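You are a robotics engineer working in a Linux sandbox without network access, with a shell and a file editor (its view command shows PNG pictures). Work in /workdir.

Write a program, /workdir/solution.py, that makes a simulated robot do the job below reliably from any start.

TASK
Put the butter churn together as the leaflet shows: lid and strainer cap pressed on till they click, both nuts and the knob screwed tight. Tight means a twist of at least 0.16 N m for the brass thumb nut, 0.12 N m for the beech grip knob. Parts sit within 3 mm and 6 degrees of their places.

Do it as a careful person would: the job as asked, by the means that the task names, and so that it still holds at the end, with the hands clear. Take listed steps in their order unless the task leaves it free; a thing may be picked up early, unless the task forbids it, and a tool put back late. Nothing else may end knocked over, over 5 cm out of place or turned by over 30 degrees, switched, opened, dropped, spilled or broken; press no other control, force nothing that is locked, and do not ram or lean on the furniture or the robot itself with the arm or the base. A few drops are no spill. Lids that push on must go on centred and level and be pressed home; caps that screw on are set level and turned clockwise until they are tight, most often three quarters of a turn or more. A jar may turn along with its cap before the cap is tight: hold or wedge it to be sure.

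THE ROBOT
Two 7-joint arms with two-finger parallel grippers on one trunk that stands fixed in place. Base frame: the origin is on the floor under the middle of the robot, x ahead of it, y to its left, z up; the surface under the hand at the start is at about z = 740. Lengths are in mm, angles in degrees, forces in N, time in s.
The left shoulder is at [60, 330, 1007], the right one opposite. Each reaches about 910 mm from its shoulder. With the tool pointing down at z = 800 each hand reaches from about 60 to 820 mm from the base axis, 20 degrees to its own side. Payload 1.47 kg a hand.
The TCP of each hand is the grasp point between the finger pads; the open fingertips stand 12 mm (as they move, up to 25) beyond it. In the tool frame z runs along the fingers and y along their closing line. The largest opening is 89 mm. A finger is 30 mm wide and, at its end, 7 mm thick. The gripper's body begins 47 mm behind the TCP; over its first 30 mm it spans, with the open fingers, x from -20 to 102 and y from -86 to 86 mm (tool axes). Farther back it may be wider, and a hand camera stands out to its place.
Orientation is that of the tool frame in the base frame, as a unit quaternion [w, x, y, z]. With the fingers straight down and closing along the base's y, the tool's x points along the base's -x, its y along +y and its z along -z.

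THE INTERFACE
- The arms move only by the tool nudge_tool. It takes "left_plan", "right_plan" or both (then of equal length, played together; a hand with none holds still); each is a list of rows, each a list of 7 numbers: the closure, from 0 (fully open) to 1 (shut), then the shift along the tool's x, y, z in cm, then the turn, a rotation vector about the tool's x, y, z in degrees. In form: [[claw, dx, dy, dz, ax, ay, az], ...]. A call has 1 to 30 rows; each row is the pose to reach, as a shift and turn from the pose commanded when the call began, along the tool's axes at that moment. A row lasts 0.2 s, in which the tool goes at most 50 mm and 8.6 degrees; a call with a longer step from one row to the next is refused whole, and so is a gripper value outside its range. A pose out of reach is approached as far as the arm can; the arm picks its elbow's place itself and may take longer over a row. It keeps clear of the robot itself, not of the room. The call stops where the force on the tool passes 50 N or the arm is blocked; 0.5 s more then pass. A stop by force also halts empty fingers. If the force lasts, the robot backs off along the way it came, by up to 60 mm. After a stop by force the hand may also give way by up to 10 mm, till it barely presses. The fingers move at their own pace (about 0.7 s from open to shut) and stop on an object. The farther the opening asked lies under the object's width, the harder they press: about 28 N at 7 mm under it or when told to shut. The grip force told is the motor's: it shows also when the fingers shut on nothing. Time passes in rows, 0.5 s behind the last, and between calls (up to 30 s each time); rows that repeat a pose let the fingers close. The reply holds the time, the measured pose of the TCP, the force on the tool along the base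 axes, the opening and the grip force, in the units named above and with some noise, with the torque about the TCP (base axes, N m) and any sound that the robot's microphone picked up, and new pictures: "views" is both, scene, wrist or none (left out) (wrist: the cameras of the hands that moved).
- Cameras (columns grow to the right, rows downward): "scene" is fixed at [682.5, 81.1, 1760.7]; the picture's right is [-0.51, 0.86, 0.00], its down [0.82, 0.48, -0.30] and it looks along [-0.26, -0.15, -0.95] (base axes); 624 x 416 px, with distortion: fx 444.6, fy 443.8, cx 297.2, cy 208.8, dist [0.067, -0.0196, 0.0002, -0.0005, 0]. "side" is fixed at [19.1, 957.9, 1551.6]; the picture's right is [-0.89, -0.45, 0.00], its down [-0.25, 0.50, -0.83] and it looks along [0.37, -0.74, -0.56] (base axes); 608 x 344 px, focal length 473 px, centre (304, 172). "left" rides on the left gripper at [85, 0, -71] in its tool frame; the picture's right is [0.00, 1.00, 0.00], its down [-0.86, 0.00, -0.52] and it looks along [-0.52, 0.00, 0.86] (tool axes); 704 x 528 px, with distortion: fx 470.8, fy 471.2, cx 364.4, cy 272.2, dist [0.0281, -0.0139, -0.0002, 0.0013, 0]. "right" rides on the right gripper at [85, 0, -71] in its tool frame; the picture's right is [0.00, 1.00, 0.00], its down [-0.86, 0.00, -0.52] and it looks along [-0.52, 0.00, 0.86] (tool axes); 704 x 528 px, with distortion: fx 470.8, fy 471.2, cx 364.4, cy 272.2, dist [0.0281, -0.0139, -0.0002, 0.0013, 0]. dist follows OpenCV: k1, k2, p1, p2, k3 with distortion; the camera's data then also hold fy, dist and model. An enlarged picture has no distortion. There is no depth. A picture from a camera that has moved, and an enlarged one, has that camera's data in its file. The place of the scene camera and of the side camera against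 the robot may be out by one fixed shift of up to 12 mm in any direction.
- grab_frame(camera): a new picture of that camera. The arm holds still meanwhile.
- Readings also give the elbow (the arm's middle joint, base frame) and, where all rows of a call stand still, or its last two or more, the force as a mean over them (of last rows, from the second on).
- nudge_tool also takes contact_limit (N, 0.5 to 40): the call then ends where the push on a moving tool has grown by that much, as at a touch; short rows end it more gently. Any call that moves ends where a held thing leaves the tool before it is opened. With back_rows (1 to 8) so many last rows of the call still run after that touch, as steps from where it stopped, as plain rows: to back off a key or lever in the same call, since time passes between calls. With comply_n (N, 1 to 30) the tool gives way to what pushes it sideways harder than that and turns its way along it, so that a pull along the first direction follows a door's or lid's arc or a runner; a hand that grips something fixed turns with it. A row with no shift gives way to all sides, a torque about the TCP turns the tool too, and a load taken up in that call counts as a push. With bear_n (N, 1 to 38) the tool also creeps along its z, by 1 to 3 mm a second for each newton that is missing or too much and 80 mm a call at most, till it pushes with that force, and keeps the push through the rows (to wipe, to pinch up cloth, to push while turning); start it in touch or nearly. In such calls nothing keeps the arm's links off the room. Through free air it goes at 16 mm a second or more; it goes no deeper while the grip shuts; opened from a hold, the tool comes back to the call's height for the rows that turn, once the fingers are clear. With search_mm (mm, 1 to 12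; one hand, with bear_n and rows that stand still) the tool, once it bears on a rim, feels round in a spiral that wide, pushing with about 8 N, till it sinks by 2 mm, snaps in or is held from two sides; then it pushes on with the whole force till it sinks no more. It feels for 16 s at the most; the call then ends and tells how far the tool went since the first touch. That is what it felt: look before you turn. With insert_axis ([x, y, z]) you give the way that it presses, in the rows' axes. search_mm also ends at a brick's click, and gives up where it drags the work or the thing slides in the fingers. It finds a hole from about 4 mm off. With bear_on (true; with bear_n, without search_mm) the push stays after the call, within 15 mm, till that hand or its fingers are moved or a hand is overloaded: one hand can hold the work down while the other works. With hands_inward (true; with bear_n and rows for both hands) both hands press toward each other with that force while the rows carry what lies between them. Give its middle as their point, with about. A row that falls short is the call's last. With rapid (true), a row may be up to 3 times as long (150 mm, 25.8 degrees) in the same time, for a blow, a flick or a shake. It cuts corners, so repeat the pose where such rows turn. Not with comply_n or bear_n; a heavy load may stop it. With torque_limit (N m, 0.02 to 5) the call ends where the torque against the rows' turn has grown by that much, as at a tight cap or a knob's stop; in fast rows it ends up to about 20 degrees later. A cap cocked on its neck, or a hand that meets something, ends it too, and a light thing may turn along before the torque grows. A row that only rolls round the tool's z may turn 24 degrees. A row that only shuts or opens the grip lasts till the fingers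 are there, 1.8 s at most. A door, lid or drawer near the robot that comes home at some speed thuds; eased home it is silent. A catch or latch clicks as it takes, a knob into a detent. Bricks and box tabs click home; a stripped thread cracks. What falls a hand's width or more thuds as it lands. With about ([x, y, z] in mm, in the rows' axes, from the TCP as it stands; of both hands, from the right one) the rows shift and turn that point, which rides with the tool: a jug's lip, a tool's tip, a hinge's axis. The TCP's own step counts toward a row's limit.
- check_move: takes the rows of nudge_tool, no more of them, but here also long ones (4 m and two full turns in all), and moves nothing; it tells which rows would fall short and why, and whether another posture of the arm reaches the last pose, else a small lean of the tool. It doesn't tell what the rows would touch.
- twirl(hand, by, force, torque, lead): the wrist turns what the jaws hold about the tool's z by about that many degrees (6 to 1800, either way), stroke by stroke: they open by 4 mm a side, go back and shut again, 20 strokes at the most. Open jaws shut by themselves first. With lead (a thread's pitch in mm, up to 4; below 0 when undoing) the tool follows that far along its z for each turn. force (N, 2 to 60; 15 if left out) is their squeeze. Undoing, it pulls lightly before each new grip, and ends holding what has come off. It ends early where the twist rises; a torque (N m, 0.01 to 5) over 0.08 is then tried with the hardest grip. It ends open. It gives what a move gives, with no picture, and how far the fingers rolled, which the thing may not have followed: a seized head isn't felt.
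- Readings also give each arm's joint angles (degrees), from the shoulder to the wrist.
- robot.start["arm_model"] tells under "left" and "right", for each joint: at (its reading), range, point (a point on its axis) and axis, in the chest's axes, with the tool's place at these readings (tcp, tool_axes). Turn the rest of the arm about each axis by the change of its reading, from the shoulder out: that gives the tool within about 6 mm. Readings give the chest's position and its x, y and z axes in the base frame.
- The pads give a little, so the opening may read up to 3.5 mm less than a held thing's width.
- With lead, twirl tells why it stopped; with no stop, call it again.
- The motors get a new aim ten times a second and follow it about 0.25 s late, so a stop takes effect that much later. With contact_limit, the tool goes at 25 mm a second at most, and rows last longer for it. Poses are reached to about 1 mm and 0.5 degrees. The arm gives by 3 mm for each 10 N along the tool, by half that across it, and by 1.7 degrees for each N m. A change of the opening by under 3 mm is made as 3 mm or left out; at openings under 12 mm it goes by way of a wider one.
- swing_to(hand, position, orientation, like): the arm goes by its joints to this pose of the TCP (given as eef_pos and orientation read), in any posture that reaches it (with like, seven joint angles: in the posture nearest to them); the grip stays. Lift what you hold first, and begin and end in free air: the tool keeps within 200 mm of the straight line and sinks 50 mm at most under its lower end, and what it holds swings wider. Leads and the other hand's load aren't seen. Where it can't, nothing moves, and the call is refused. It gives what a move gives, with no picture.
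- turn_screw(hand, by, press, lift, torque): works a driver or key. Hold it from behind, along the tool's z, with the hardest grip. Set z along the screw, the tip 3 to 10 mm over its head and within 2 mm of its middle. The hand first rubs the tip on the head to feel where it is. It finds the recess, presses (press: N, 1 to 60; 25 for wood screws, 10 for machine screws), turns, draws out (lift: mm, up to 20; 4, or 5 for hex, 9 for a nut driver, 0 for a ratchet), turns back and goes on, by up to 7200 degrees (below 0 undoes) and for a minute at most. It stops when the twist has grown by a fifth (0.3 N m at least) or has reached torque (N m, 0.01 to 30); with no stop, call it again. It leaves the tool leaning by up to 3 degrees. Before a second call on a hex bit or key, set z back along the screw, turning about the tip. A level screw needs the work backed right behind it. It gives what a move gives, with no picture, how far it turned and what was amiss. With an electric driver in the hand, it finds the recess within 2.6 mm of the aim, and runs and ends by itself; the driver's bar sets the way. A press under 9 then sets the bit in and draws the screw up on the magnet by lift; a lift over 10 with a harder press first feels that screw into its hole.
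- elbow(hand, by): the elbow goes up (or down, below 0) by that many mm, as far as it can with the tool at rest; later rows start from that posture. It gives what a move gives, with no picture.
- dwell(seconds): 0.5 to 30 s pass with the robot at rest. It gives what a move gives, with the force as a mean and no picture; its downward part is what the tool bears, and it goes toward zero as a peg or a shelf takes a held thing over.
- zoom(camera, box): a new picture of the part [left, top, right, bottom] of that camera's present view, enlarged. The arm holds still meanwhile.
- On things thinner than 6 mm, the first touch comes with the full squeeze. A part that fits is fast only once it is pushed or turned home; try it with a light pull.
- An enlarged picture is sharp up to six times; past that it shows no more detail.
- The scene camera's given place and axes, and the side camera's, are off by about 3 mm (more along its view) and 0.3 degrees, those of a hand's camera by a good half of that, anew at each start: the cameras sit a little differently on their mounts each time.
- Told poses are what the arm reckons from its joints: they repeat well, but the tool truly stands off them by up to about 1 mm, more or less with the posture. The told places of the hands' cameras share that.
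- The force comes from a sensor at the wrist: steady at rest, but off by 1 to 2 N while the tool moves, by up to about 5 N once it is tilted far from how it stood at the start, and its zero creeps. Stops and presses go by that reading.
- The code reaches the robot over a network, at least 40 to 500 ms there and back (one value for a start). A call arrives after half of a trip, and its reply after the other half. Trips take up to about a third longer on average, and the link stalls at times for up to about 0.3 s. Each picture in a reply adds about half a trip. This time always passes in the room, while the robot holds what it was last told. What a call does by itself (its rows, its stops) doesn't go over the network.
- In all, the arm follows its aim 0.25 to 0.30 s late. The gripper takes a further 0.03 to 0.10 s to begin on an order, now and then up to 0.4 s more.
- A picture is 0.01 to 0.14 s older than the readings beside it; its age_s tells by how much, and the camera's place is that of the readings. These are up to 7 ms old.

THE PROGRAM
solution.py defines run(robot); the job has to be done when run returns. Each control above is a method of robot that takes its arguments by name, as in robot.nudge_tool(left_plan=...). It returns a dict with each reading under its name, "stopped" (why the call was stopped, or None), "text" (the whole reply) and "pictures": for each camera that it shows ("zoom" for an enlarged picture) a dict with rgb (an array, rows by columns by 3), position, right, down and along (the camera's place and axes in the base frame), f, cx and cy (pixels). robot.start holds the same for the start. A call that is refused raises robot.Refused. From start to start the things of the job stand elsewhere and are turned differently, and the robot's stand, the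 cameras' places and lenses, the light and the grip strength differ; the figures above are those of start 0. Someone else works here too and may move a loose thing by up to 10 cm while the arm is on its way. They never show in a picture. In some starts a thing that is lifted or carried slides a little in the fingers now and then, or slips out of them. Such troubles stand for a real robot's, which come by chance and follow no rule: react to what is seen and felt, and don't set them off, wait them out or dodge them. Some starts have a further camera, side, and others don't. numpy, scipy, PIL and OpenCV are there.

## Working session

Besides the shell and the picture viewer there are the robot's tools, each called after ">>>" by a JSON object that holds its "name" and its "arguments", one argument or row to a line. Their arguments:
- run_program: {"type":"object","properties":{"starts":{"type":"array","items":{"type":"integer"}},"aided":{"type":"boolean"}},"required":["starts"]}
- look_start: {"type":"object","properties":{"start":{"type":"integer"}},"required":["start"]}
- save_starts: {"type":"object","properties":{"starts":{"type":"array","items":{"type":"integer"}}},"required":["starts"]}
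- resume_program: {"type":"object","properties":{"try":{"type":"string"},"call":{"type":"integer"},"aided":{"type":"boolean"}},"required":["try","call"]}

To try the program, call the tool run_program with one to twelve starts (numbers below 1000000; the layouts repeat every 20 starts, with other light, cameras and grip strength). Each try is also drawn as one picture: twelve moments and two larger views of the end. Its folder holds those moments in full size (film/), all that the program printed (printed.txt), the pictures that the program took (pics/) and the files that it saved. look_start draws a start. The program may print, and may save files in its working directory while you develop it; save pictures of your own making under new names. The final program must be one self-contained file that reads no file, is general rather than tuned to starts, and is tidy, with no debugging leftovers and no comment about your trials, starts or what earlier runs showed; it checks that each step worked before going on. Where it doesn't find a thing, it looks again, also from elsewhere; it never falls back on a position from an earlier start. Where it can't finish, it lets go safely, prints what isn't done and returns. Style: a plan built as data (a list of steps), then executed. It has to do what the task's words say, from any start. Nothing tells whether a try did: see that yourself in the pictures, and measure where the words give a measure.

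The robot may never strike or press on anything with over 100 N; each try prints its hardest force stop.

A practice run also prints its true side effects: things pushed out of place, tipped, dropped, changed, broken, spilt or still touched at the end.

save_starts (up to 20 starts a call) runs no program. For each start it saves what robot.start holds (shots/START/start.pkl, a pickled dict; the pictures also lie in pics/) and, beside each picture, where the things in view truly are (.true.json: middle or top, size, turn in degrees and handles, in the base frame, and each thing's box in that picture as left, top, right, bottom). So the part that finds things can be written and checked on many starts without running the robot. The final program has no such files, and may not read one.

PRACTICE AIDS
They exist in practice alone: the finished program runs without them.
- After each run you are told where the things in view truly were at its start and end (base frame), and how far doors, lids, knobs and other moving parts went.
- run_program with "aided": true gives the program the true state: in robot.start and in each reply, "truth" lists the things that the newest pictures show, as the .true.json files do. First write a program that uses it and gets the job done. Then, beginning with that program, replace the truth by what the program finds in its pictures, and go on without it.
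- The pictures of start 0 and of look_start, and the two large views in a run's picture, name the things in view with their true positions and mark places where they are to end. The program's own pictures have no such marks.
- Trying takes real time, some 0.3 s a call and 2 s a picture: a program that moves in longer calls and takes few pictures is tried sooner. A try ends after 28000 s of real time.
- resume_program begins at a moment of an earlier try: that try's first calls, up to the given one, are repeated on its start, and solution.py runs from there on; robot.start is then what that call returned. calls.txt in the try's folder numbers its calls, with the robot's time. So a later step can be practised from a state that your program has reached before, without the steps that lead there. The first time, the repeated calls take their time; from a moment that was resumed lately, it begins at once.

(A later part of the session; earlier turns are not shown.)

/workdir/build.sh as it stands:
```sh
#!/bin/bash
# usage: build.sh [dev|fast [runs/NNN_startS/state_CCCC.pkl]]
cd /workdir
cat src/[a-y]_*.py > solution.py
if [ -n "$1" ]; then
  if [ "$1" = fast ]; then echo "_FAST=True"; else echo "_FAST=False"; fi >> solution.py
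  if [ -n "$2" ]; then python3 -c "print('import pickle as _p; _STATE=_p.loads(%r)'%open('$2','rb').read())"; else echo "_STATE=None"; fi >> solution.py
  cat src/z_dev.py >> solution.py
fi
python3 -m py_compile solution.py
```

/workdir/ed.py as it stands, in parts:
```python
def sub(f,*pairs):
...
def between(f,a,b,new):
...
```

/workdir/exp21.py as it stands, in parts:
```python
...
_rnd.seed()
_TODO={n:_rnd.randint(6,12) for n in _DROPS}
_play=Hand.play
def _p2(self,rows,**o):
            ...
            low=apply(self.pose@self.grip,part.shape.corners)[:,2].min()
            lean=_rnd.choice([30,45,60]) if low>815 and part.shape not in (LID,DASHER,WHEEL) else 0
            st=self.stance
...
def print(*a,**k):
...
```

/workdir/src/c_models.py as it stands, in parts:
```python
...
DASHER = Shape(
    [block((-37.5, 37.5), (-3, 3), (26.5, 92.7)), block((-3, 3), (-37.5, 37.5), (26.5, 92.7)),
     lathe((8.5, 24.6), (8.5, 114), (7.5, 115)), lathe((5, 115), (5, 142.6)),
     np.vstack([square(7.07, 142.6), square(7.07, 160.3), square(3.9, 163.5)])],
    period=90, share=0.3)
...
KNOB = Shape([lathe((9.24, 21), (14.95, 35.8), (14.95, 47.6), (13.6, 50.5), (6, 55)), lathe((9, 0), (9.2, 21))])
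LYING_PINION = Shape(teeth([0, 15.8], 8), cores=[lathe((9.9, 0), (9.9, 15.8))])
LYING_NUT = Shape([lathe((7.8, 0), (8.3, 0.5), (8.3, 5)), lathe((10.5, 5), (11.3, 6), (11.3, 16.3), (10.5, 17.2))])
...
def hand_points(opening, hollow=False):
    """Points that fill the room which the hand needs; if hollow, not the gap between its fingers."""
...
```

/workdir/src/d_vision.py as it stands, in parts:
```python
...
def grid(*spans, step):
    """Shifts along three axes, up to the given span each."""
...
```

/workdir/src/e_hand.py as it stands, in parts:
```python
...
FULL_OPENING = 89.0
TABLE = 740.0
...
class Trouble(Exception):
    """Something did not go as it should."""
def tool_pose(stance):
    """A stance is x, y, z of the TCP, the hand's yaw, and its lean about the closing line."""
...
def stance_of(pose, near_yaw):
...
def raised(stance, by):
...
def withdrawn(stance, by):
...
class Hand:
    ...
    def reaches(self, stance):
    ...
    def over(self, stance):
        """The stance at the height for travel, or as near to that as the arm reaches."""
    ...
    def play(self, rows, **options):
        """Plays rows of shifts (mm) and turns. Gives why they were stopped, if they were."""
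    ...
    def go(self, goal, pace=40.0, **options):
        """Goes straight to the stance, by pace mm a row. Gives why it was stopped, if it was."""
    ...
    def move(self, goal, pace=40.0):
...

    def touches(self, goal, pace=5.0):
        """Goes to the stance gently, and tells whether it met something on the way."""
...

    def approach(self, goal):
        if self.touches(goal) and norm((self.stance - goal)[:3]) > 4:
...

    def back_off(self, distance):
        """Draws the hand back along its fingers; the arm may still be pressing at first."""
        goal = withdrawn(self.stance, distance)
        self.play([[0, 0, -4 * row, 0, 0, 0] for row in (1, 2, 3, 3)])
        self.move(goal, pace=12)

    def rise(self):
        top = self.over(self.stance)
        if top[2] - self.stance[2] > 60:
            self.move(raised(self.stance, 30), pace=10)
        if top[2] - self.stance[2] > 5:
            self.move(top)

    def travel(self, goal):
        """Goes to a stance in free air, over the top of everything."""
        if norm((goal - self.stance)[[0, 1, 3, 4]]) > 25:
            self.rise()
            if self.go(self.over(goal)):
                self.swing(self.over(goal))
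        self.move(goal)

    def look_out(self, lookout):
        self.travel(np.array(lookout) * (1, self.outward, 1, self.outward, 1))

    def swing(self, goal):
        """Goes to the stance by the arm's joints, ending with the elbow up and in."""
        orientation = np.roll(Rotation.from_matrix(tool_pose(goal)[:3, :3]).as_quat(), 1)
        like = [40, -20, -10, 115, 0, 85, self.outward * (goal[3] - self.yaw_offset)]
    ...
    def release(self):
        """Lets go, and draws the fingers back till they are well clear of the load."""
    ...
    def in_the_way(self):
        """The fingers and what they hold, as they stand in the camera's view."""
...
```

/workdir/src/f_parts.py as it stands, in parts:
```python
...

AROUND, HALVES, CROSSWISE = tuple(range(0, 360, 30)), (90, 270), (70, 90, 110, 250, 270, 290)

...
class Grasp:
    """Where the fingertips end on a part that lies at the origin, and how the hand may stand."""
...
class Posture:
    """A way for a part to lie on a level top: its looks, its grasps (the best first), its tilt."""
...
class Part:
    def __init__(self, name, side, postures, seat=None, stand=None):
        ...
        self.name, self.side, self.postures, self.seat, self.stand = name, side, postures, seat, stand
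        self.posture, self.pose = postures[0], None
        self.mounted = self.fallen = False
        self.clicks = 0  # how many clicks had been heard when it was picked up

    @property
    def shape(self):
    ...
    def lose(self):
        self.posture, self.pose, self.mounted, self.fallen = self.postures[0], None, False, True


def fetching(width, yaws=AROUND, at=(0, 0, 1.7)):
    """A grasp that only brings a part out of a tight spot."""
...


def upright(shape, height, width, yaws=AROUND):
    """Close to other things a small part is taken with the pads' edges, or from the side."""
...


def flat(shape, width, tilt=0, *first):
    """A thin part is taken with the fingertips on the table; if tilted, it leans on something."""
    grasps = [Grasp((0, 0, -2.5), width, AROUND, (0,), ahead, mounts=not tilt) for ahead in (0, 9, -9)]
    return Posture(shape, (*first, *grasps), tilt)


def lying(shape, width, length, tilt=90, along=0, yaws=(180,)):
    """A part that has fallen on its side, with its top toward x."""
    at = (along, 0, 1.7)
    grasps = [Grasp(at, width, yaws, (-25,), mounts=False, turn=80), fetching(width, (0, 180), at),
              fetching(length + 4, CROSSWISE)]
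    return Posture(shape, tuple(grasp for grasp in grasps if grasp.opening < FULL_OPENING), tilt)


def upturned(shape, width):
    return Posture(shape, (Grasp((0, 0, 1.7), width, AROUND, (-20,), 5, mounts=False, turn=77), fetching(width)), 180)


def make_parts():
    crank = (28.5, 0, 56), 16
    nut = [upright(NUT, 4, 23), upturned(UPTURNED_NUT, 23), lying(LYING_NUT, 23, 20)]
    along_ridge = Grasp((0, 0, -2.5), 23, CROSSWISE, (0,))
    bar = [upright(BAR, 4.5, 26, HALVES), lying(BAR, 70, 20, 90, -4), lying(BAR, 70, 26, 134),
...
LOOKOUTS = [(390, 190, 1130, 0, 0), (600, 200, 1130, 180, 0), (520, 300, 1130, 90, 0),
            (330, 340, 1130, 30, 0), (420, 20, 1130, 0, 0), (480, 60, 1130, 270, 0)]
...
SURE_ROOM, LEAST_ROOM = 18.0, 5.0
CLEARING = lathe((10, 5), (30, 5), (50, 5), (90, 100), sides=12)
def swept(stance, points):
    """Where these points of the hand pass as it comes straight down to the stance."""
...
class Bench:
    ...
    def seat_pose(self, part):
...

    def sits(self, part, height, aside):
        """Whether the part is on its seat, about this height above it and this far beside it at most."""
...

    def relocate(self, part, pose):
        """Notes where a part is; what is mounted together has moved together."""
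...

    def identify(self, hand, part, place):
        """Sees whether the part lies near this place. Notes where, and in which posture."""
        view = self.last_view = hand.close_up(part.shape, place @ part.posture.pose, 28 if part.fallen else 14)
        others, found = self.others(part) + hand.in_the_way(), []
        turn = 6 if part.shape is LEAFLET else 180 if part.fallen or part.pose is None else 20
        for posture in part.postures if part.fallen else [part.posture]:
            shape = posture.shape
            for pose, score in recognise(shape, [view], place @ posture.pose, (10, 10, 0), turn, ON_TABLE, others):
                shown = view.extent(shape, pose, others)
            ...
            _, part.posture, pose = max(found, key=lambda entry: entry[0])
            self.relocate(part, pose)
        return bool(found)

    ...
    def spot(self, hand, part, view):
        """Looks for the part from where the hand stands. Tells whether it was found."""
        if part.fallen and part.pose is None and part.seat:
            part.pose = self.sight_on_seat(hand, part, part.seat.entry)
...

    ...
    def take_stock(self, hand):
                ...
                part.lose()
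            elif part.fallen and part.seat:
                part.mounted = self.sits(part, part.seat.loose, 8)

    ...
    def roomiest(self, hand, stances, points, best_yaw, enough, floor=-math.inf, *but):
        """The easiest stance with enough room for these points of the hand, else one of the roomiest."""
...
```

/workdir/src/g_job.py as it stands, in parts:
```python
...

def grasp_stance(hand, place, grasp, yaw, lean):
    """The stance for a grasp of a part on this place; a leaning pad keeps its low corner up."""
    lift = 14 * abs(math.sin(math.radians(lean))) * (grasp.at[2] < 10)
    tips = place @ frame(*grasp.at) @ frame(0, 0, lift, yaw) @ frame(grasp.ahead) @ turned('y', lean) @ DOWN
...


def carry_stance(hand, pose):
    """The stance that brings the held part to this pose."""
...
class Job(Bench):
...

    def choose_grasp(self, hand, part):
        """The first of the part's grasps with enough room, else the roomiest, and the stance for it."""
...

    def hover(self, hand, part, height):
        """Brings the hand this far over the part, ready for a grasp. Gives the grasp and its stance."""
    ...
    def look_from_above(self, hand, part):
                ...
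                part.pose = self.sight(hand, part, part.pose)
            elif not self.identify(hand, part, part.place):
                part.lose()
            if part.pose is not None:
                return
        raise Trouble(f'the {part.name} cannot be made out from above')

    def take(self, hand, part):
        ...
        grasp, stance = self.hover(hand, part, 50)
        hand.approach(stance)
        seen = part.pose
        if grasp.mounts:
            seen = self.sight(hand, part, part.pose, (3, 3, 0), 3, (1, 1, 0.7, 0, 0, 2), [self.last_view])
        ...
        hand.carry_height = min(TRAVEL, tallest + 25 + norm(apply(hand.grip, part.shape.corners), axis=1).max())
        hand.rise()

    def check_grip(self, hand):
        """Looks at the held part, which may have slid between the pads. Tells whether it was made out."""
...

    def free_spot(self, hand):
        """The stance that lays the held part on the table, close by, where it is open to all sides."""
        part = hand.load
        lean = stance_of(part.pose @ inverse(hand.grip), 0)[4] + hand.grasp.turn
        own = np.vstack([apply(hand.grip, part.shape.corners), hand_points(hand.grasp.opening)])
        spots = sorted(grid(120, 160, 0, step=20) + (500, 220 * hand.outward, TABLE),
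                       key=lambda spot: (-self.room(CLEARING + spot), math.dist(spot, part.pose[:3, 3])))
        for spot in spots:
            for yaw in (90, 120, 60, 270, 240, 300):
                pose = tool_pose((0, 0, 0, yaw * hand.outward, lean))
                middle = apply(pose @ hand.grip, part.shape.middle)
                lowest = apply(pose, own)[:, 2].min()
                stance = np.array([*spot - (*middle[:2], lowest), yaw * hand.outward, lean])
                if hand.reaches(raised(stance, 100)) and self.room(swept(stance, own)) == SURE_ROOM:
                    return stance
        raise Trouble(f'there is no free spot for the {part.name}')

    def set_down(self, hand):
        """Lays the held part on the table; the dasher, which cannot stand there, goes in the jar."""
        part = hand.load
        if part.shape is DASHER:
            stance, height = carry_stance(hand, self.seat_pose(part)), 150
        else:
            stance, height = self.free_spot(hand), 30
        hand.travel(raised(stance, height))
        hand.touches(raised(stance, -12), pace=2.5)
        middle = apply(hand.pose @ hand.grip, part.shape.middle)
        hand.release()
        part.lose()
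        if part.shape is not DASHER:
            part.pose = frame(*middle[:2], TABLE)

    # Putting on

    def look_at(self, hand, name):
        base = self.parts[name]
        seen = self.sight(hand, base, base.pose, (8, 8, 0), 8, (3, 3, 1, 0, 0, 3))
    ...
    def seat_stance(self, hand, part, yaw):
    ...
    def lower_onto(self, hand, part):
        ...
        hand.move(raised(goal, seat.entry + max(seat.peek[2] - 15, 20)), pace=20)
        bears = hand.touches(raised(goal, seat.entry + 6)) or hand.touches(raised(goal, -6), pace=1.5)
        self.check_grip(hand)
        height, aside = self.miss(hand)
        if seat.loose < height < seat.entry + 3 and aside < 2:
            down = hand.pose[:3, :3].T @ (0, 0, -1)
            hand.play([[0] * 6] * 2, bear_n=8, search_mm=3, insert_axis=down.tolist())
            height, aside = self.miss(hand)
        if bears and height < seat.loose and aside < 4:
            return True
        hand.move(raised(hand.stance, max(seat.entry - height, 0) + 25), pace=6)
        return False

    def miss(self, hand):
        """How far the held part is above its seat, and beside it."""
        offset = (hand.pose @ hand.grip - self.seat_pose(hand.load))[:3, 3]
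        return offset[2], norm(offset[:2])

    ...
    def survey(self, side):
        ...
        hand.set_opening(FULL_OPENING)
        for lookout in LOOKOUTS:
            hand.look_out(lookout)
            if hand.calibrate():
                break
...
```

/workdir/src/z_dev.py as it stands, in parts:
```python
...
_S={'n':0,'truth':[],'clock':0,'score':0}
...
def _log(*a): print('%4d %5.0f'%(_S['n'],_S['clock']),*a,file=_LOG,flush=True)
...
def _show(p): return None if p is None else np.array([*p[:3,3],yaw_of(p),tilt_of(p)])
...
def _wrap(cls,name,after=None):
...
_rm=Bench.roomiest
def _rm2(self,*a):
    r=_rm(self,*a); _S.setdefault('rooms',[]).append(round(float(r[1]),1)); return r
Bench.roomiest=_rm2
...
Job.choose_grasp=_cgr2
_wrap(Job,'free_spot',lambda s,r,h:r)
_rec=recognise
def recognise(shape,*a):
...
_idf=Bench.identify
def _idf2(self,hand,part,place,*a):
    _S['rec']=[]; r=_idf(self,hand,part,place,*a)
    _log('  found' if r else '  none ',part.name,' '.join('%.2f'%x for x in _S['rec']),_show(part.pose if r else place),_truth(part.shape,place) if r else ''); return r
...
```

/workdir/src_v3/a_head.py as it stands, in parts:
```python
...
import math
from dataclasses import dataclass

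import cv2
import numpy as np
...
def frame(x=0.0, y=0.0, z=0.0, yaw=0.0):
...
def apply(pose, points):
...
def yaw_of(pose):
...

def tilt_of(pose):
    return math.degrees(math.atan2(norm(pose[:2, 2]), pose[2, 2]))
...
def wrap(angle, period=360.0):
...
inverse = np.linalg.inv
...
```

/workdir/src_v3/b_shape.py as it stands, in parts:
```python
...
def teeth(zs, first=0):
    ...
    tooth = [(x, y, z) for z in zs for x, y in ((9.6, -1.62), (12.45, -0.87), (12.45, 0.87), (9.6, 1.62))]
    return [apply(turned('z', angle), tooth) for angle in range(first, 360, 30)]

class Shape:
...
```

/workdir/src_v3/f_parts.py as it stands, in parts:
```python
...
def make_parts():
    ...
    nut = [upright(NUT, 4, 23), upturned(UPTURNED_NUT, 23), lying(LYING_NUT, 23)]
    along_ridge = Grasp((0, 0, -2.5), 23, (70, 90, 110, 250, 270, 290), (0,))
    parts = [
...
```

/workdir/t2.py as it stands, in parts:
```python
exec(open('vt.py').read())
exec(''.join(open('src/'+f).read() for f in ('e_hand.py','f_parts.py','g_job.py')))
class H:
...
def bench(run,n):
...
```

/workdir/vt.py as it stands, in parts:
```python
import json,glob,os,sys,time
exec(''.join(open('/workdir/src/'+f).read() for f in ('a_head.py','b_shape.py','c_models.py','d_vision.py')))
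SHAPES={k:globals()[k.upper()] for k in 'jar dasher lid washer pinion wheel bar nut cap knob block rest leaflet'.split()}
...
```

```bash
cd /workdir; cat > e1.py <<'EOF'
from ed import *
sub('c_models.py',"for angle in range(first, 360, 30)]","for angle in np.arange(first, 360, 30)]",
"Shape(teeth([0, 15.8], 8), cores=[lathe((9.9, 0), (9.9, 15.8))])","Shape(teeth([0, 15.8], 12.5), cores=[lathe((9.9, 0), (9.9, 15.8))], share=0.45)")
sub('a_head.py','''def tilt_of(pose):''','''def heading_of(pose):
    """Where the top of a tilted thing points to; for a level thing, its yaw."""
    return math.degrees(math.atan2(pose[1, 2], pose[0, 2])) if abs(pose[2, 2]) < 0.9 else yaw_of(pose)


def tilt_of(pose):''')
between('e_hand.py','    def touches(','    def approach(','''    def touches(self, goal, pace=5.0, force=4):
        """Goes to the stance gently, and tells whether it met something on the way."""
        stopped = self.go(goal, pace, contact_limit=force)
        if stopped and 'reach' in stopped:
            raise Trouble(f'the {self.side} hand was stopped: {stopped}')
        return bool(stopped)

''')
between('e_hand.py','    def back_off(','    def travel(','''    def back_off(self, distance):
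        """Draws the hand back along its fingers, or else up; the arm may still be pressing at first."""
        goal = withdrawn(self.stance, distance)
        if not self.reaches(goal):
            goal = raised(self.stance, distance)
        self.play([[0, 0, -4 * row, 0, 0, 0] for row in (1, 2, 3, 3)])
        self.move(goal, pace=12)

    def lift(self, by):
        """Lifts the load gently. If it is caught it is let go, lest it take something along."""
        part = self.load
        if self.touches(raised(self.stance, by), pace=10, force=9):
            self.release()
            part.lose()
            raise Trouble(f'the {part.name} is caught')

    def rise(self):
        top = self.over(self.stance)
        if top[2] - self.stance[2] > 60:
            if self.load:
                self.lift(30)
            else:
                self.move(raised(self.stance, 30), pace=10)
        if top[2] - self.stance[2] > 5:
            self.move(top)

''')
sub('f_parts.py',
"AROUND, HALVES, CROSSWISE = tuple(range(0, 360, 30)), (90, 270), (70, 90, 110, 250, 270, 290)",
'''AROUND, FINELY, HALVES = tuple(range(0, 360, 30)), tuple(range(0, 360, 10)), (90, 270)
LENGTHWISE = tuple(yaw for yaw in FINELY if abs(wrap(yaw, 180)) <= 30)
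CROSSWISE = tuple(yaw + 90 for yaw in LENGTHWISE)''',
'''        self.posture, self.pose = postures[0], None
        self.mounted = self.fallen = False
''','''        self.posture, self.pose = postures[0], None
        self.mounted = self.fallen = False
        self.view = None  # the picture in which it was last found after a fall
        self.setbacks = 0  # after each it is looked for, and taken, from another side
''',
'''        self.posture, self.pose, self.mounted, self.fallen = self.postures[0], None, False, True
''','''        self.posture, self.pose, self.view, self.mounted, self.fallen = self.postures[0], None, None, False, True
''')
between('f_parts.py','def fetching(','def upright(','''def fetching(width, yaws=FINELY, along=0):
    """Grasps that only bring a part out of a tight spot."""
    return [Grasp((along, 0, 1.7), width, yaws, (0, 25, -25, 45), ahead, mounts=False) for ahead in (0, 9, -9)]


''')
between('f_parts.py','def flat(','def make_parts(','''def flat(shape, width, tilt=0, *first):
    """A thin part is taken with the fingertips on the table; if tilted, it leans on something."""
    grasps = [Grasp((0, 0, -2.5), width, FINELY, (0,), ahead, mounts=not tilt) for ahead in (0, 9, -9)]
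    return Posture(shape, (*first, *grasps), tilt)


def lying(shape, width, length, tilt=90, along=0, yaws=(180,)):
    """A part that has fallen on its side, with its top toward x."""
    grasps = [Grasp((along, 0, 1.7), width, yaws, (-25,), mounts=False, turn=80),
              Grasp((along, 0, 1.7), width, (0, 180), mounts=False),
              *fetching(width + 4, LENGTHWISE, along), *fetching(length + 4, CROSSWISE)]
    return Posture(shape, tuple(grasp for grasp in grasps if grasp.opening < FULL_OPENING), tilt)


def upturned(shape, width):
    return Posture(shape, (Grasp((0, 0, 1.7), width, AROUND, (-20,), 5, mounts=False, turn=77), *fetching(width)), 180)


''')
sub('f_parts.py',
"along_ridge = Grasp((0, 0, -2.5), 23, CROSSWISE, (0,))","along_ridge = Grasp((0, 0, -2.5), 23, (70, 90, 110, 250, 270, 290), (0,))",
'''    def sits(self, part, height, aside):''','''    def has_seat(self, part):
        """Whether what the part goes on is in its place."""
        return part.seat and (part.seat.base == 'jar' or self.parts[part.seat.base].mounted)

    def sits(self, part, height, aside):''',
'''        others, found = self.others(part) + hand.in_the_way(), []
''','''        views, found = [view, part.view] if part.view and again else [view], []
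        others = self.others(part) + hand.in_the_way()
''',
"def identify(self, hand, part, place):","def identify(self, hand, part, place, again=False):",
"recognise(shape, [view], place @ posture.pose,","recognise(shape, views, place @ posture.pose,",
'''            self.relocate(part, pose)
        return bool(found)''','''            part.view = view if part.fallen else None
            self.relocate(part, pose)
        return bool(found)''',
"if part.fallen and part.pose is None and part.seat:","if part.fallen and part.pose is None and self.has_seat(part):",
'''        for lookout in LOOKOUTS:
            if parts:
''','''        first = sum(part.setbacks for part in parts) % len(LOOKOUTS)
        for lookout in LOOKOUTS[first:] + LOOKOUTS[:first]:
            if parts:
''',
"elif part.fallen and part.seat:","elif part.fallen and self.has_seat(part):")
between('g_job.py','    def choose_grasp(','    def hover(','''    def best_stance(self, hand, part, place, grasp):
        """How the hand best stands for this grasp of the part on this place, and the room it has there."""
        stances = [grasp_stance(hand, place, grasp, yaw, lean) for yaw in grasp.yaws for lean in grasp.leans]
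        return self.roomiest(hand, stances, hand_points(grasp.opening), hand.easy_yaw + wrap(70 * part.setbacks, 240),
                             SURE_ROOM, place[2, 3] + 1, part)

    def choose_grasp(self, hand, part):
        """The first of the part's grasps with enough room, else the roomiest, and the stance for it."""
        choices = []
        for grasp in part.posture.grasps:
            choices.append((grasp, *self.best_stance(hand, part, part.place, grasp)))
            if choices[-1][2] > LEAST_ROOM:
                break
        grasp, stance, room = max(choices, key=lambda choice: choice[2])
        if room < -LEAST_ROOM:
            raise Trouble(f'there is no room to take the {part.name}')
        return grasp, stance

''')
sub('g_job.py',
'''            elif not self.identify(hand, part, part.place):
                part.lose()
            if part.pose is not None:
                return
''','''            elif not self.identify(hand, part, part.place, again=True):
                part.lose()
                part.setbacks += 1
            if part.pose is not None:
                return
''',
'''        hand.approach(stance)
        seen = part.pose
''','''        if hand.touches(stance) and hand.stance[2] > stance[2] + 4:
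            part.setbacks += 1
            raise Trouble(f'something is in the way of the {hand.side} hand')
        seen = part.pose
''',
'''        hand.rise()

    def check_grip(''','''        self.draw_out(hand)
        hand.rise()

    def draw_out(self, hand):
        """If something hangs over the part just taken, draws the part out from under it."""
        shape, pose = hand.load.shape, hand.pose @ hand.grip
        load = apply(pose, np.linspace(shape.middle, shape.corners[::1 + len(shape.corners) // 120], 5).reshape(-1, 3))
        column = np.vstack([load + (0, 0, height) for height in range(0, 240, 15)])
        own, top = np.vstack([load, apply(hand.pose, hand_points(hand.opening))]), load[:, 2].max()
        if self.room(column, top + 5) > 2:
            return
        for shift in (apply(frame(yaw=yaw), (far, 0, 5)) for far in (20, 40, 60, 90) for yaw in AROUND):
            on_the_way = min(self.room(own + share * shift, TABLE + 5) for share in (0.3, 0.6, 1))
            if on_the_way > min(self.room(own, TABLE + 5), 3) - 1 and self.room(column + shift, top + 5) > LEAST_ROOM:
                hand.lift(5)
                hand.touches(hand.stance + (*shift[:2], 0, 0, 0))
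                return

    def check_grip(''')
between('g_job.py','    def free_spot(','    # Putting on','''    def free_spot(self, hand):
        """Seeks where to lay the held part on the table, close by, so that it is easy to take again.

        Gives the hand's stance, and the posture and place that the part will have.
        """
        part = hand.load
        lean = stance_of(part.pose @ inverse(hand.grip), 0)[4] + hand.grasp.turn
        own = np.vstack([apply(hand.grip, part.shape.corners), hand_points(hand.grasp.opening)])
        spots = sorted(grid(120, 160, 0, step=20) + (500, 220 * hand.outward, TABLE),
                       key=lambda spot: (-self.room(CLEARING + spot), math.dist(spot, part.pose[:3, 3])))
        for enough, spot, yaw in product((SURE_ROOM, LEAST_ROOM), spots, (90, 120, 60, 270, 240, 300)):
            pose = tool_pose((0, 0, 0, yaw * hand.outward, lean))
            middle, lowest = apply(pose @ hand.grip, part.shape.middle), apply(pose, own)[:, 2].min()
            stance = np.array([*spot - (*middle[:2], lowest), yaw * hand.outward, lean])
            posture = min(part.postures, key=lambda posture: abs(posture.tilt - tilt_of(pose @ hand.grip)))
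            place = frame(*spot, heading_of(pose @ hand.grip))
            if (hand.reaches(raised(stance, 100)) and hand.reaches(withdrawn(stance, 70))
                    and self.room(swept(stance, own)) >= enough
                    and self.best_stance(hand, part, place, posture.grasps[0])[1] >= enough):
                return stance, posture, place
        raise Trouble(f'there is no free spot for the {part.name}')

    def set_down(self, hand):
        """Lays the held part on the table; the dasher, which cannot stand there, goes in the jar."""
        part = hand.load
        if part.shape is DASHER:
            stance, posture, place = carry_stance(hand, self.seat_pose(part)), part.posture, self.seat_pose(part)
        else:
            stance, posture, place = self.free_spot(hand)
        hand.travel(raised(stance, 150 if part.shape is DASHER else 30))
        hand.touches(raised(stance, -12), pace=2.5)
        hand.release()
        part.lose()
        part.posture, part.pose = posture, place @ posture.pose

''')
between('g_job.py','''        bears = hand.touches(raised(goal, seat.entry + 6))''','    def miss(','''        hand.touches(raised(goal, seat.entry + 6))
        for tap in TAPS:
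            aim = goal + (*tap, 0, 0, 0)
            hand.touches(np.array([*aim[:2], *hand.stance[2:]]))
            bears = hand.touches(raised(aim, -7), pace=1.5, force=7)
            self.check_grip(hand)
            height, aside = self.miss(hand)
            if bears and height < seat.loose and aside < 4:
                return True
            if not seat.loose < height < seat.entry + 3 or aside > 4:
                break
            hand.lift(5)
        hand.lift(max(seat.entry - height, 0) + 25)
        return False

''')
sub('g_job.py','''

def grasp_stance(''','''
# Where a part is tried, one after the other, if it bears on the rim of its seat.
TAPS = [(0, 0), *(apply(frame(yaw=yaw), (1.3, 0, 0))[:2] for yaw in (90, 270, 30, 210, 150, 330))]


def grasp_stance(''')
sub('a_head.py','from dataclasses import dataclass\n','from dataclasses import dataclass\nfrom itertools import product\n')
sub('z_dev.py',"_wrap(Job,'free_spot',lambda s,r,h:r)","_wrap(Job,'free_spot',lambda s,r,h:(r[0],r[1].tilt,_show(r[2])))\n_wrap(Job,'miss',lambda s,r,h:(h.load.name,(h.pose@h.grip)[:3,3]-s.seat_pose(h.load)[:3,3]))\n_do=Job.draw_out\ndef _do2(self,hand):\n    a=hand.stance; w=hand.opening; _do(self,hand); _log('  took',hand.load.name,'w',w,'drawn',(hand.stance-a)[:3].round())\nJob.draw_out=_do2",
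"    r=_rm(self,*a); _S","    r=_rm(self,*a); _S",
"def _idf2(self,hand,part,place,*a):\n    _S['rec']=[]; r=_idf(self,hand,part,place,*a)","def _idf2(self,hand,part,place,*a,**k):\n    _S['rec']=[]; r=_idf(self,hand,part,place,*a,**k)")
EOF
python3 e1.py; ./build.sh dev; awk 'length>120' src/[a-y]*.py; sed -n '/def lower_onto/,/def miss/p' src/g_job.py
```

```text
    def lower_onto(self, hand, part):
        """Brings the held part down onto its seat. Tells whether it went on."""
        seat = part.seat
        yaws = np.arange(0, 360, part.shape.period or 15)
        stances = [self.seat_stance(hand, part, yaw) for yaw in yaws]
        best, _ = self.roomiest(hand, [raised(stance, seat.loose) for stance in stances],
                                hand_points(hand.grasp.width + 9, hollow=True), seat.yaw, 0)
        if best is None:
            raise Trouble(f'the seat of the {part.name} is out of reach')
        yaw = min(zip(yaws, stances), key=lambda pair: abs(pair[1][3] - best[3]))[0]
        hand.travel(raised(self.seat_stance(hand, part, yaw), seat.entry) + (*seat.peek, 0, 0))
        if not self.check_grip(hand):
            raise Trouble(f'the {part.name} cannot be made out in the fingers')
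        self.look_at(hand, seat.base)
        goal = self.seat_stance(hand, part, yaw)
        hand.move(raised(goal, seat.entry + max(seat.peek[2] - 15, 20)), pace=20)
        bears = hand.touches(raised(goal, seat.entry + 6)) or hand.touches(raised(goal, -6), pace=1.5)
        self.check_grip(hand)
        height, aside = self.miss(hand)
        if seat.loose < height < seat.entry + 3 and aside < 2:
            down = hand.pose[:3, :3].T @ (0, 0, -1)
            hand.play([[0] * 6] * 2, bear_n=8, search_mm=3, insert_axis=down.tolist())
            height, aside = self.miss(hand)
        if bears and height < seat.loose and aside < 4:
            return True
        hand.move(raised(hand.stance, max(seat.entry - height, 0) + 25), pace=6)
        return False

    def miss(self, hand):Traceback (most recent call last):
  File "/workdir/e1.py", line 2, in <module>
    sub('c_models.py',"for angle in range(first, 360, 30)]","for angle in np.arange(first, 360, 30)]",
    ~~~^^^^^^^^^^^^^^^^^^^^^^^^^^^^^^^^^^^^^^^^^^^^^^^^^^^^^^^^^^^^^^^^^^^^^^^^^^^^^^^^^^^^^^^^^^^^^^^
    "Shape(teeth([0, 15.8], 8), cores=[lathe((9.9, 0), (9.9, 15.8))])","Shape(teeth([0, 15.8], 12.5), cores=[lathe((9.9, 0), (9.9, 15.8))], share=0.45)")
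    ^^^^^^^^^^^^^^^^^^^^^^^^^^^^^^^^^^^^^^^^^^^^^^^^^^^^^^^^^^^^^^^^^^^^^^^^^^^^^^^^^^^^^^^^^^^^^^^^^^^^^^^^^^^^^^^^^^^^^^^^^^^^^^^^^^^^^^^^^^^^^^^^^^^^^
  File "/workdir/ed.py", line 4, in sub
    assert s.count(a)==1,(f,a,s.count(a))
           ^^^^^^^^^^^^^
AssertionError: ('c_models.py', 'for angle in range(first, 360, 30)]', 0)
```

```bash
cd /workdir; python3 - <<'EOF'
s=open('e1.py').read()
s=s.replace('''sub('c_models.py',"for angle in range(first, 360, 30)]","for angle in np.arange(first, 360, 30)]",\n''','''sub('b_shape.py',"for angle in range(first, 360, 30)]","for angle in np.arange(first, 360, 30)]")\nsub('c_models.py',''')
a=s.index("between('g_job.py','''        bears = hand"); b=s.index("sub('g_job.py','''\n\ndef grasp_stance(")
s=s[:a]+'''between('g_job.py',"        goal = self.seat_stance(hand, part, yaw)",'    def miss(',"""        height = seat.entry + 3
        hand.move(raised(self.seat_stance(hand, part, yaw), seat.entry + max(seat.peek[2] - 15, 20)), pace=20)
        for tap in TAPS:
            goal = self.seat_stance(hand, part, yaw) + (*tap, 0, 0, 0)
            bears = hand.touches(raised(goal, height + 3)) or hand.touches(raised(goal, -7), pace=1.5, force=7)
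            self.check_grip(hand)
            height, aside = self.miss(hand)
            if bears and height < seat.loose and aside < 4:
                return True
            if not seat.loose < height < seat.entry + 3 or aside > 4:
                break
            hand.lift(6)
        hand.lift(max(seat.entry - height, 0) + 25)
        return False

""")
'''+s[b:]
open('e1.py','w').write(s)
EOF
python3 e1.py; rm e1.py; ./build.sh dev; awk 'length>120' src/[a-y]*.py; grep -n "^def teeth" src/*.py
cat > /tmp/t7.py <<'EOF'
__name__='x'; exec(open('t2.py').read())
def setp(b,name,tilt,xy,yaw):
    p=b.parts[name]; p.lose(); p.posture=next(q for q in p.postures if q.tilt==tilt); p.pose=frame(*xy,740,yaw)@p.posture.pose; return p
for run,n,name,tilt,xy,yaw in [('043_start10',142,'washer',0,(598.5,-211.5),0),('043_start12',205,'pinion',90,(424.2,-44),54.5),('043_start10',731,'strainer cap',97,(499,364),-21),('043_start8',279,'bearing bar',0,(510,-88),-75)]:
    b=bench(run,n); p=setp(b,name,tilt,xy,yaw); h=H(np.eye(4),p.side); t=time.time()
    print(name,[round(b.best_stance(h,p,p.place,g)[1],1) for g in p.posture.grasps],round(time.time()-t,1))
    g,st=b.choose_grasp(h,p); print('   ',g.ahead,g.turn,st)
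    h.load=p; h.grasp=g; h.pose=tool_pose(st); h.grip=inverse(h.pose)@p.pose; h.opening=g.width; h.stance=st; b.hands={'right':h}
    h.lift=lambda by:None; h.touches=lambda goal:print('    draw',goal-st)
    t=time.time(); b.draw_out(h); t1=time.time(); s,po,pl=b.free_spot(h); print('    spot',s,po.tilt,show(pl),round(t1-t,1),round(time.time()-t1,1))
EOF
python3 /tmp/t7.py
```

```text
src/b_shape.py:28:def teeth(zs, first=0):
washer [np.float64(-4.7), np.float64(-3.1), np.float64(-4.5), np.float64(-3.0)] 1.0
    -9 0 [ 595.42 -219.96  762.46 -290.      0.  ]
    spot [ 600.   -331.    764.34  -90.      0.  ] 0 [ 600. -340.  740. -160.    0.] 0.0 0.1
pinion [np.float64(-5.4), np.float64(-5.4), np.float64(0.7), np.float64(6.4), np.float64(5.7), np.float64(-6.9), np.float64(0.4), np.float64(2.0)] 10.3
    9 0 [ 400.08  -54.99  769.11 -155.5    45.  ]
    spot [ 493.25 -242.96  769.11  -60.     45.  ] 90 [ 480. -220.  740.  150.    0.] 0.0 1.6
strainer cap [np.float64(-2.5), 18.0, 18.0, 18.0, 18.0, 18.0, 18.0, 18.0] 0.1
    0 0 [489.15 367.78 770.24 159.    25.  ]
    spot [500.   369.45 770.24 270.    25.  ] 97 [500. 380. 740.  90.   0.] 0.0 0.3
bearing bar [np.float64(-5.5), np.float64(-5.8), np.float64(0.5), np.float64(-9.3)] 0.5
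    -8 0 [ 527.89  -83.21  772.98 -165.    -25.  ]
    draw [-10.   -17.32   0.     0.     0.  ]
    spot [ 509.26 -156.04  772.28 -240.    -25.  ] 0 [ 500. -140.  740. -150.    0.] 0.4 0.4
```

```bash
cd /workdir; ls; ./build.sh dev && echo built; diff <(cat src_v3/[a-y]*.py) <(cat src/[a-y]*.py) | grep -c '^>'; sed -n '/def lower_onto/,/def miss/p' src/g_job.py; grep -n "def lift\|def draw_out\|def free_spot\|def best_stance\|def has_seat\|setbacks" src/*.py | cut -c1-150
```

```text
__pycache__
ba.json
ba.py
ba_run.py
build.sh
dev.py
ed.py
exp21.py
lg
lib0.py
lr
mont.py
pics
pk.py
proto0.py
runs
shots
solution.py
src
src_v1
src_v2
src_v3
start0
t2.py
tab.py
tr
vt.py
built
161
    def lower_onto(self, hand, part):
        """Brings the held part down onto its seat. Tells whether it went on."""
        seat = part.seat
        yaws = np.arange(0, 360, part.shape.period or 15)
        stances = [self.seat_stance(hand, part, yaw) for yaw in yaws]
        best, _ = self.roomiest(hand, [raised(stance, seat.loose) for stance in stances],
                                hand_points(hand.grasp.width + 9, hollow=True), seat.yaw, 0)
        if best is None:
            raise Trouble(f'the seat of the {part.name} is out of reach')
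        yaw = min(zip(yaws, stances), key=lambda pair: abs(pair[1][3] - best[3]))[0]
        hand.travel(raised(self.seat_stance(hand, part, yaw), seat.entry) + (*seat.peek, 0, 0))
        if not self.check_grip(hand):
            raise Trouble(f'the {part.name} cannot be made out in the fingers')
        self.look_at(hand, seat.base)
        height = seat.entry + 3
        hand.move(raised(self.seat_stance(hand, part, yaw), seat.entry + max(seat.peek[2] - 15, 20)), pace=20)
        for tap in TAPS:
            goal = self.seat_stance(hand, part, yaw) + (*tap, 0, 0, 0)
            bears = hand.touches(raised(goal, height + 3)) or hand.touches(raised(goal, -7), pace=1.5, force=7)
            self.check_grip(hand)
            height, aside = self.miss(hand)
            if bears and height < seat.loose and aside < 4:
                return True
            if not seat.loose < height < seat.entry + 3 or aside > 4:
                break
            hand.lift(6)
        hand.lift(max(seat.entry - height, 0) + 25)
        return False

    def miss(self, hand):
src/e_hand.py:166:    def lift(self, by):
src/f_parts.py:57:        self.setbacks = 0  # after each it is looked for, and taken, from another side
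src/f_parts.py:174:    def has_seat(self, part):
src/f_parts.py:272:        first = sum(part.setbacks for part in parts) % len(LOOKOUTS)
src/g_job.py:33:    def best_stance(self, hand, part, place, grasp):
src/g_job.py:36:        return self.roomiest(hand, stances, hand_points(grasp.opening), hand.easy_yaw + wrap(70 * part.setbacks, 240),
src/g_job.py:71:                part.setbacks += 1
src/g_job.py:80:            part.setbacks += 1
src/g_job.py:97:    def draw_out(self, hand):
src/g_job.py:134:    def free_spot(self, hand):
```

```bash
cd /workdir; sed -i 's/_rnd.choice(\[30,45,60\]) if low>815/_rnd.choice([20,30,40])+self.stance[4] if low>815/; s/_rnd.randint(6,12)/_rnd.randint(8,12)/' exp21.py; ./build.sh fast; echo "_DROPS=('washer','pinion','bearing bar','first nut','strainer cap','knob')" >> solution.py; cat exp21.py >> solution.py; python3 -m py_compile solution.py
```

```text
(no output)
```

>>> {"name": "run_program", "arguments": {
  "starts": [8,9,10,12,13],
  "aided": true
}}

```text
start 8: the program ran to its end; ended at 1772 s after 1020 calls; force stops 0; side effects: none; picture: runs/044_start8/film.png
truly, at the start (base frame, mm): glass churn jar middle [477.0, 34.0, 811.0], turned -81.0 degrees; beech dasher middle [430.0, 229.0, 828.0], turned -98.0 degrees; brass washer middle [639.0, -344.0, 755.0], turned -65.0 degrees; brass pinion middle [435.0, -122.0, 748.0], turned -71.0 degrees; crank wheel middle [610.0, -169.0, 795.0], turned -59.0 degrees; red bearing bar middle [514.0, -129.0, 749.0], turned -10.0 degrees; red churn lid middle [596.0, 190.0, 786.0], turned -80.0 degrees; brass thumb nut middle [508.0, -265.0, 748.0], turned -73.0 degrees; brass thumb nut middle [483.0, -354.0, 748.0], turned -121.0 degrees; white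 strainer cap middle [534.0, 296.0, 748.0], turned -78.0 degrees; beech grip knob middle [585.0, 322.0, 768.0], turned -99.0 degrees; dasher block middle [430.0, 229.0, 753.0], turned -118.0 degrees; washer rest middle [639.0, -344.0, 747.0], turned -65.0 degrees
truly, at the end (base frame, mm): glass churn jar middle [477.0, 33.0, 811.0], turned -81.0 degrees; beech dasher middle [477.0, 33.0, 830.0], turned -88.0 degrees; brass washer middle [477.0, 33.0, 892.0], turned -21.0 degrees; brass pinion middle [359.0, -148.0, 752.0], turned -68.0 degrees; crank wheel middle [480.0, -34.0, 925.0], turned 41.0 degrees; red bearing bar middle [478.0, -19.0, 951.0], turned 92.0 degrees; red churn lid middle [477.0, 28.0, 917.0], turned -88.0 degrees; brass thumb nut middle [503.0, -19.0, 966.0], turned -103.0 degrees; brass thumb nut middle [455.0, -21.0, 966.0], turned -101.0 degrees; white strainer cap middle [441.0, 46.0, 895.0], turned -125.0 degrees; beech grip knob middle [488.0, 68.0, 920.0], turned -36.0 degrees; dasher block middle [429.0, 228.0, 753.0], turned -118.0 degrees; washer rest middle [639.0, -344.0, 747.0], turned -65.0 degrees
Trouble: the washer slipped out of the fingers.
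Trouble: the pinion slipped out of the fingers.
Trouble: the pinion cannot be made out from above.
Trouble: the pinion cannot be made out from above.
Trouble: the pinion cannot be made out from above.
Trouble: the pinion cannot be made out from above.
Trouble: the bearing bar slipped out of the fingers.
Trouble: the first nut slipped out of the fingers.
Trouble: the strainer cap slipped out of the fingers.
Trouble: the knob slipped out of the fingers.
The churn is put together.

start 9: the program ran to its end; ended at 1351 s after 658 calls; force stops 0; side effects: none; picture: runs/044_start9/film.png
truly, at the start (base frame, mm): glass churn jar middle [478.0, 3.0, 811.0], turned -90.0 degrees; beech dasher middle [388.0, 175.0, 828.0], turned -88.0 degrees; brass washer middle [647.0, -302.0, 755.0], turned -82.0 degrees; brass pinion middle [344.0, -104.0, 748.0], turned -108.0 degrees; crank wheel middle [621.0, -122.0, 795.0], turned -80.0 degrees; red bearing bar middle [507.0, -143.0, 749.0], turned 17.0 degrees; red churn lid middle [609.0, 221.0, 786.0], turned -91.0 degrees; brass thumb nut middle [406.0, -190.0, 748.0], turned -108.0 degrees; brass thumb nut middle [536.0, -264.0, 748.0], turned -71.0 degrees; white strainer cap middle [507.0, 246.0, 748.0], turned -96.0 degrees; beech grip knob middle [586.0, 319.0, 768.0], turned -103.0 degrees; dasher block middle [388.0, 175.0, 753.0], turned -108.0 degrees; washer rest middle [647.0, -302.0, 747.0], turned -82.0 degrees; leaflet middle [826.0, 97.0, 873.0], turned -78.0 degrees
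truly, at the end (base frame, mm): glass churn jar middle [478.0, 3.0, 811.0], turned -90.0 degrees; beech dasher middle [478.0, 3.0, 830.0], turned -89.0 degrees; brass washer middle [478.0, 3.0, 892.0], turned -78.0 degrees; brass pinion middle [478.0, 3.0, 901.0], turned -179.0 degrees; crank wheel middle [478.0, -65.0, 925.0], turned -179.0 degrees; red bearing bar middle [477.0, -50.0, 951.0], turned 90.0 degrees; red churn lid middle [478.0, -2.0, 917.0], turned -90.0 degrees; brass thumb nut middle [502.0, -50.0, 966.0], turned -106.0 degrees; brass thumb nut middle [454.0, -51.0, 966.0], turned -106.0 degrees; white strainer cap middle [443.0, 16.0, 895.0], turned -22.0 degrees; beech grip knob middle [490.0, 37.0, 920.0], turned 84.0 degrees; dasher block middle [388.0, 175.0, 753.0], turned -108.0 degrees; washer rest middle [647.0, -301.0, 747.0], turned -83.0 degrees
Trouble: the washer slipped out of the fingers.
Trouble: the pinion slipped out of the fingers.
Trouble: the bearing bar slipped out of the fingers.
Trouble: the first nut slipped out of the fingers.
Trouble: the strainer cap slipped out of the fingers.
Trouble: the knob slipped out of the fingers.
Trouble: the knob cannot be made out from above.
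The churn is put together.

start 10: the program ran to its end; ended at 1383 s after 867 calls; force stops 0; side effects: none; picture: runs/044_start10/film.png
truly, at the start (base frame, mm): glass churn jar middle [490.0, 26.0, 811.0], turned -88.0 degrees; beech dasher middle [376.0, 220.0, 828.0], turned -61.0 degrees; brass washer middle [622.0, -249.0, 755.0], turned -102.0 degrees; brass pinion middle [474.0, -122.0, 748.0], turned -88.0 degrees; crank wheel middle [604.0, -132.0, 795.0], turned -73.0 degrees; red bearing bar middle [384.0, -198.0, 749.0], turned -11.0 degrees; red churn lid middle [629.0, 220.0, 786.0], turned -83.0 degrees; brass thumb nut middle [510.0, -251.0, 748.0], turned -101.0 degrees; brass thumb nut middle [442.0, -341.0, 748.0], turned -75.0 degrees; white strainer cap middle [588.0, 326.0, 748.0], turned -93.0 degrees; beech grip knob middle [515.0, 301.0, 768.0], turned -82.0 degrees; dasher block middle [376.0, 220.0, 753.0], turned -81.0 degrees
truly, at the end (base frame, mm): glass churn jar middle [491.0, 25.0, 811.0], turned -88.0 degrees; beech dasher middle [491.0, 25.0, 830.0], turned 1.0 degrees; brass washer middle [633.0, -205.0, 741.0], turned 9.0 degrees; crank wheel middle [493.0, -43.0, 925.0], turned 39.0 degrees; red bearing bar middle [492.0, -27.0, 951.0], turned -88.0 degrees; red churn lid middle [491.0, 20.0, 917.0], turned -88.0 degrees; brass thumb nut middle [468.0, -29.0, 966.0], turned -106.0 degrees; brass thumb nut middle [516.0, -27.0, 966.0], turned -103.0 degrees; white strainer cap middle [455.0, 38.0, 895.0], turned 15.0 degrees; beech grip knob middle [501.0, 60.0, 920.0], turned -124.0 degrees; dasher block middle [376.0, 220.0, 753.0], turned -81.0 degrees; washer rest middle [623.0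, -249.0, 747.0], turned -102.0 degrees
Trouble: the washer slipped out of the fingers.
Trouble: something is in the way of the right hand.
Trouble: there is no room to take the washer.
Trouble: there is no room to take the washer.
Trouble: there is no room to take the washer.
Trouble: the pinion slipped out of the fingers.
Trouble: the pinion is not found.
Trouble: the pinion is not found.
Trouble: the bearing bar slipped out of the fingers.
Trouble: the first nut slipped out of the fingers.
Trouble: the strainer cap slipped out of the fingers.
Trouble: the knob slipped out of the fingers.
The churn is put together.

start 12: the program ran to its end; ended at 1717 s after 1019 calls; force stops 0; side effects: ch knob on the floor; picture: runs/044_start12/film.png
truly, at the start (base frame, mm): glass churn jar middle [492.0, -12.0, 811.0], turned -68.0 degrees; beech dasher middle [385.0, 160.0, 828.0], turned -38.0 degrees; brass washer middle [578.0, -342.0, 755.0], turned -51.0 degrees; brass pinion middle [476.0, -150.0, 748.0], turned -81.0 degrees; crank wheel middle [610.0, -186.0, 795.0], turned -82.0 degrees; red bearing bar middle [355.0, -228.0, 749.0], turned -5.0 degrees; red churn lid middle [620.0, 263.0, 786.0], turned -92.0 degrees; brass thumb nut middle [406.0, -248.0, 748.0], turned -56.0 degrees; brass thumb nut middle [498.0, -334.0, 748.0], turned -112.0 degrees; white strainer cap middle [525.0, 320.0, 748.0], turned -69.0 degrees; beech grip knob middle [424.0, 273.0, 768.0], turned -94.0 degrees; dasher block middle [385.0, 160.0, 753.0], turned -58.0 degrees; washer rest middle [578.0, -342.0, 747.0], turned -51.0 degrees
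truly, at the end (base frame, mm): glass churn jar middle [492.0, -13.0, 811.0], turned -69.0 degrees; beech dasher middle [492.0, -13.0, 830.0], turned -2.0 degrees; brass washer middle [492.0, -12.0, 892.0], turned -130.0 degrees; brass pinion middle [493.0, -13.0, 901.0], turned 88.0 degrees; crank wheel middle [490.0, -80.0, 925.0], turned -11.0 degrees; red bearing bar middle [492.0, -65.0, 951.0], turned 89.0 degrees; red churn lid middle [492.0, -17.0, 917.0], turned -91.0 degrees; brass thumb nut middle [515.0, -66.0, 966.0], turned -91.0 degrees; brass thumb nut middle [467.0, -65.0, 966.0], turned -164.0 degrees; white strainer cap middle [457.0, 2.0, 895.0], turned 70.0 degrees; beech grip knob middle [235.0, 266.0, 13.0], turned 112.0 degrees; dasher block middle [385.0, 160.0, 753.0], turned -58.0 degrees; washer rest middle [580.0, -341.0, 747.0], turned -52.0 degrees
Trouble: the washer slipped out of the fingers.
Trouble: the pinion slipped out of the fingers.
Trouble: the bearing bar slipped out of the fingers.
Trouble: the bearing bar slipped out of the fingers.
Trouble: the first nut slipped out of the fingers.
Trouble: the first nut slipped out of the fingers.
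Trouble: the strainer cap slipped out of the fingers.
Trouble: the strainer cap does not go onto its seat.
Trouble: the knob slipped out of the fingers.
Trouble: the knob is not found.
Trouble: the knob is not found.
The churn is put together.

start 13: the program ran to its end; ended at 2416 s after 1078 calls; force stops 0; side effects: ch nut0 on the floor; ch plug is still touched; picture: runs/044_start13/film.png
truly, at the start (base frame, mm): glass churn jar middle [472.0, 1.0, 811.0], turned -102.0 degrees; beech dasher middle [432.0, 174.0, 828.0], turned -40.0 degrees; brass washer middle [568.0, -307.0, 755.0], turned -75.0 degrees; brass pinion middle [474.0, -162.0, 748.0], turned -82.0 degrees; crank wheel middle [612.0, -99.0, 795.0], turned -71.0 degrees; red bearing bar middle [393.0, -208.0, 749.0], turned 10.0 degrees; red churn lid middle [608.0, 239.0, 786.0], turned -86.0 degrees; brass thumb nut middle [660.0, -192.0, 748.0], turned -93.0 degrees; brass thumb nut middle [481.0, -208.0, 748.0], turned -59.0 degrees; white strainer cap middle [338.0, 229.0, 748.0], turned -78.0 degrees; beech grip knob middle [498.0, 351.0, 768.0], turned -92.0 degrees; dasher block middle [432.0, 174.0, 753.0], turned -60.0 degrees; washer rest middle [568.0, -307.0, 747.0], turned -75.0 degrees
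truly, at the end (base frame, mm): 
Trouble: the washer slipped out of the fingers.
Trouble: the pinion slipped out of the fingers.
Trouble: the bearing bar slipped out of the fingers.
Trouble: the first nut slipped out of the fingers.
Trouble: the second nut is not found.
Trouble: the second nut is not found.
Trouble: the strainer cap slipped out of the fingers.
Trouble: the left hand was stopped: the pose is out of reach.
Trouble: the left hand was stopped: the pose is out of reach.
Trouble: the left hand was stopped: the pose is out of reach.
Trouble: the left hand was stopped: the pose is out of reach.
Trouble: the knob slipped out of the fingers.
The churn is put together.
```

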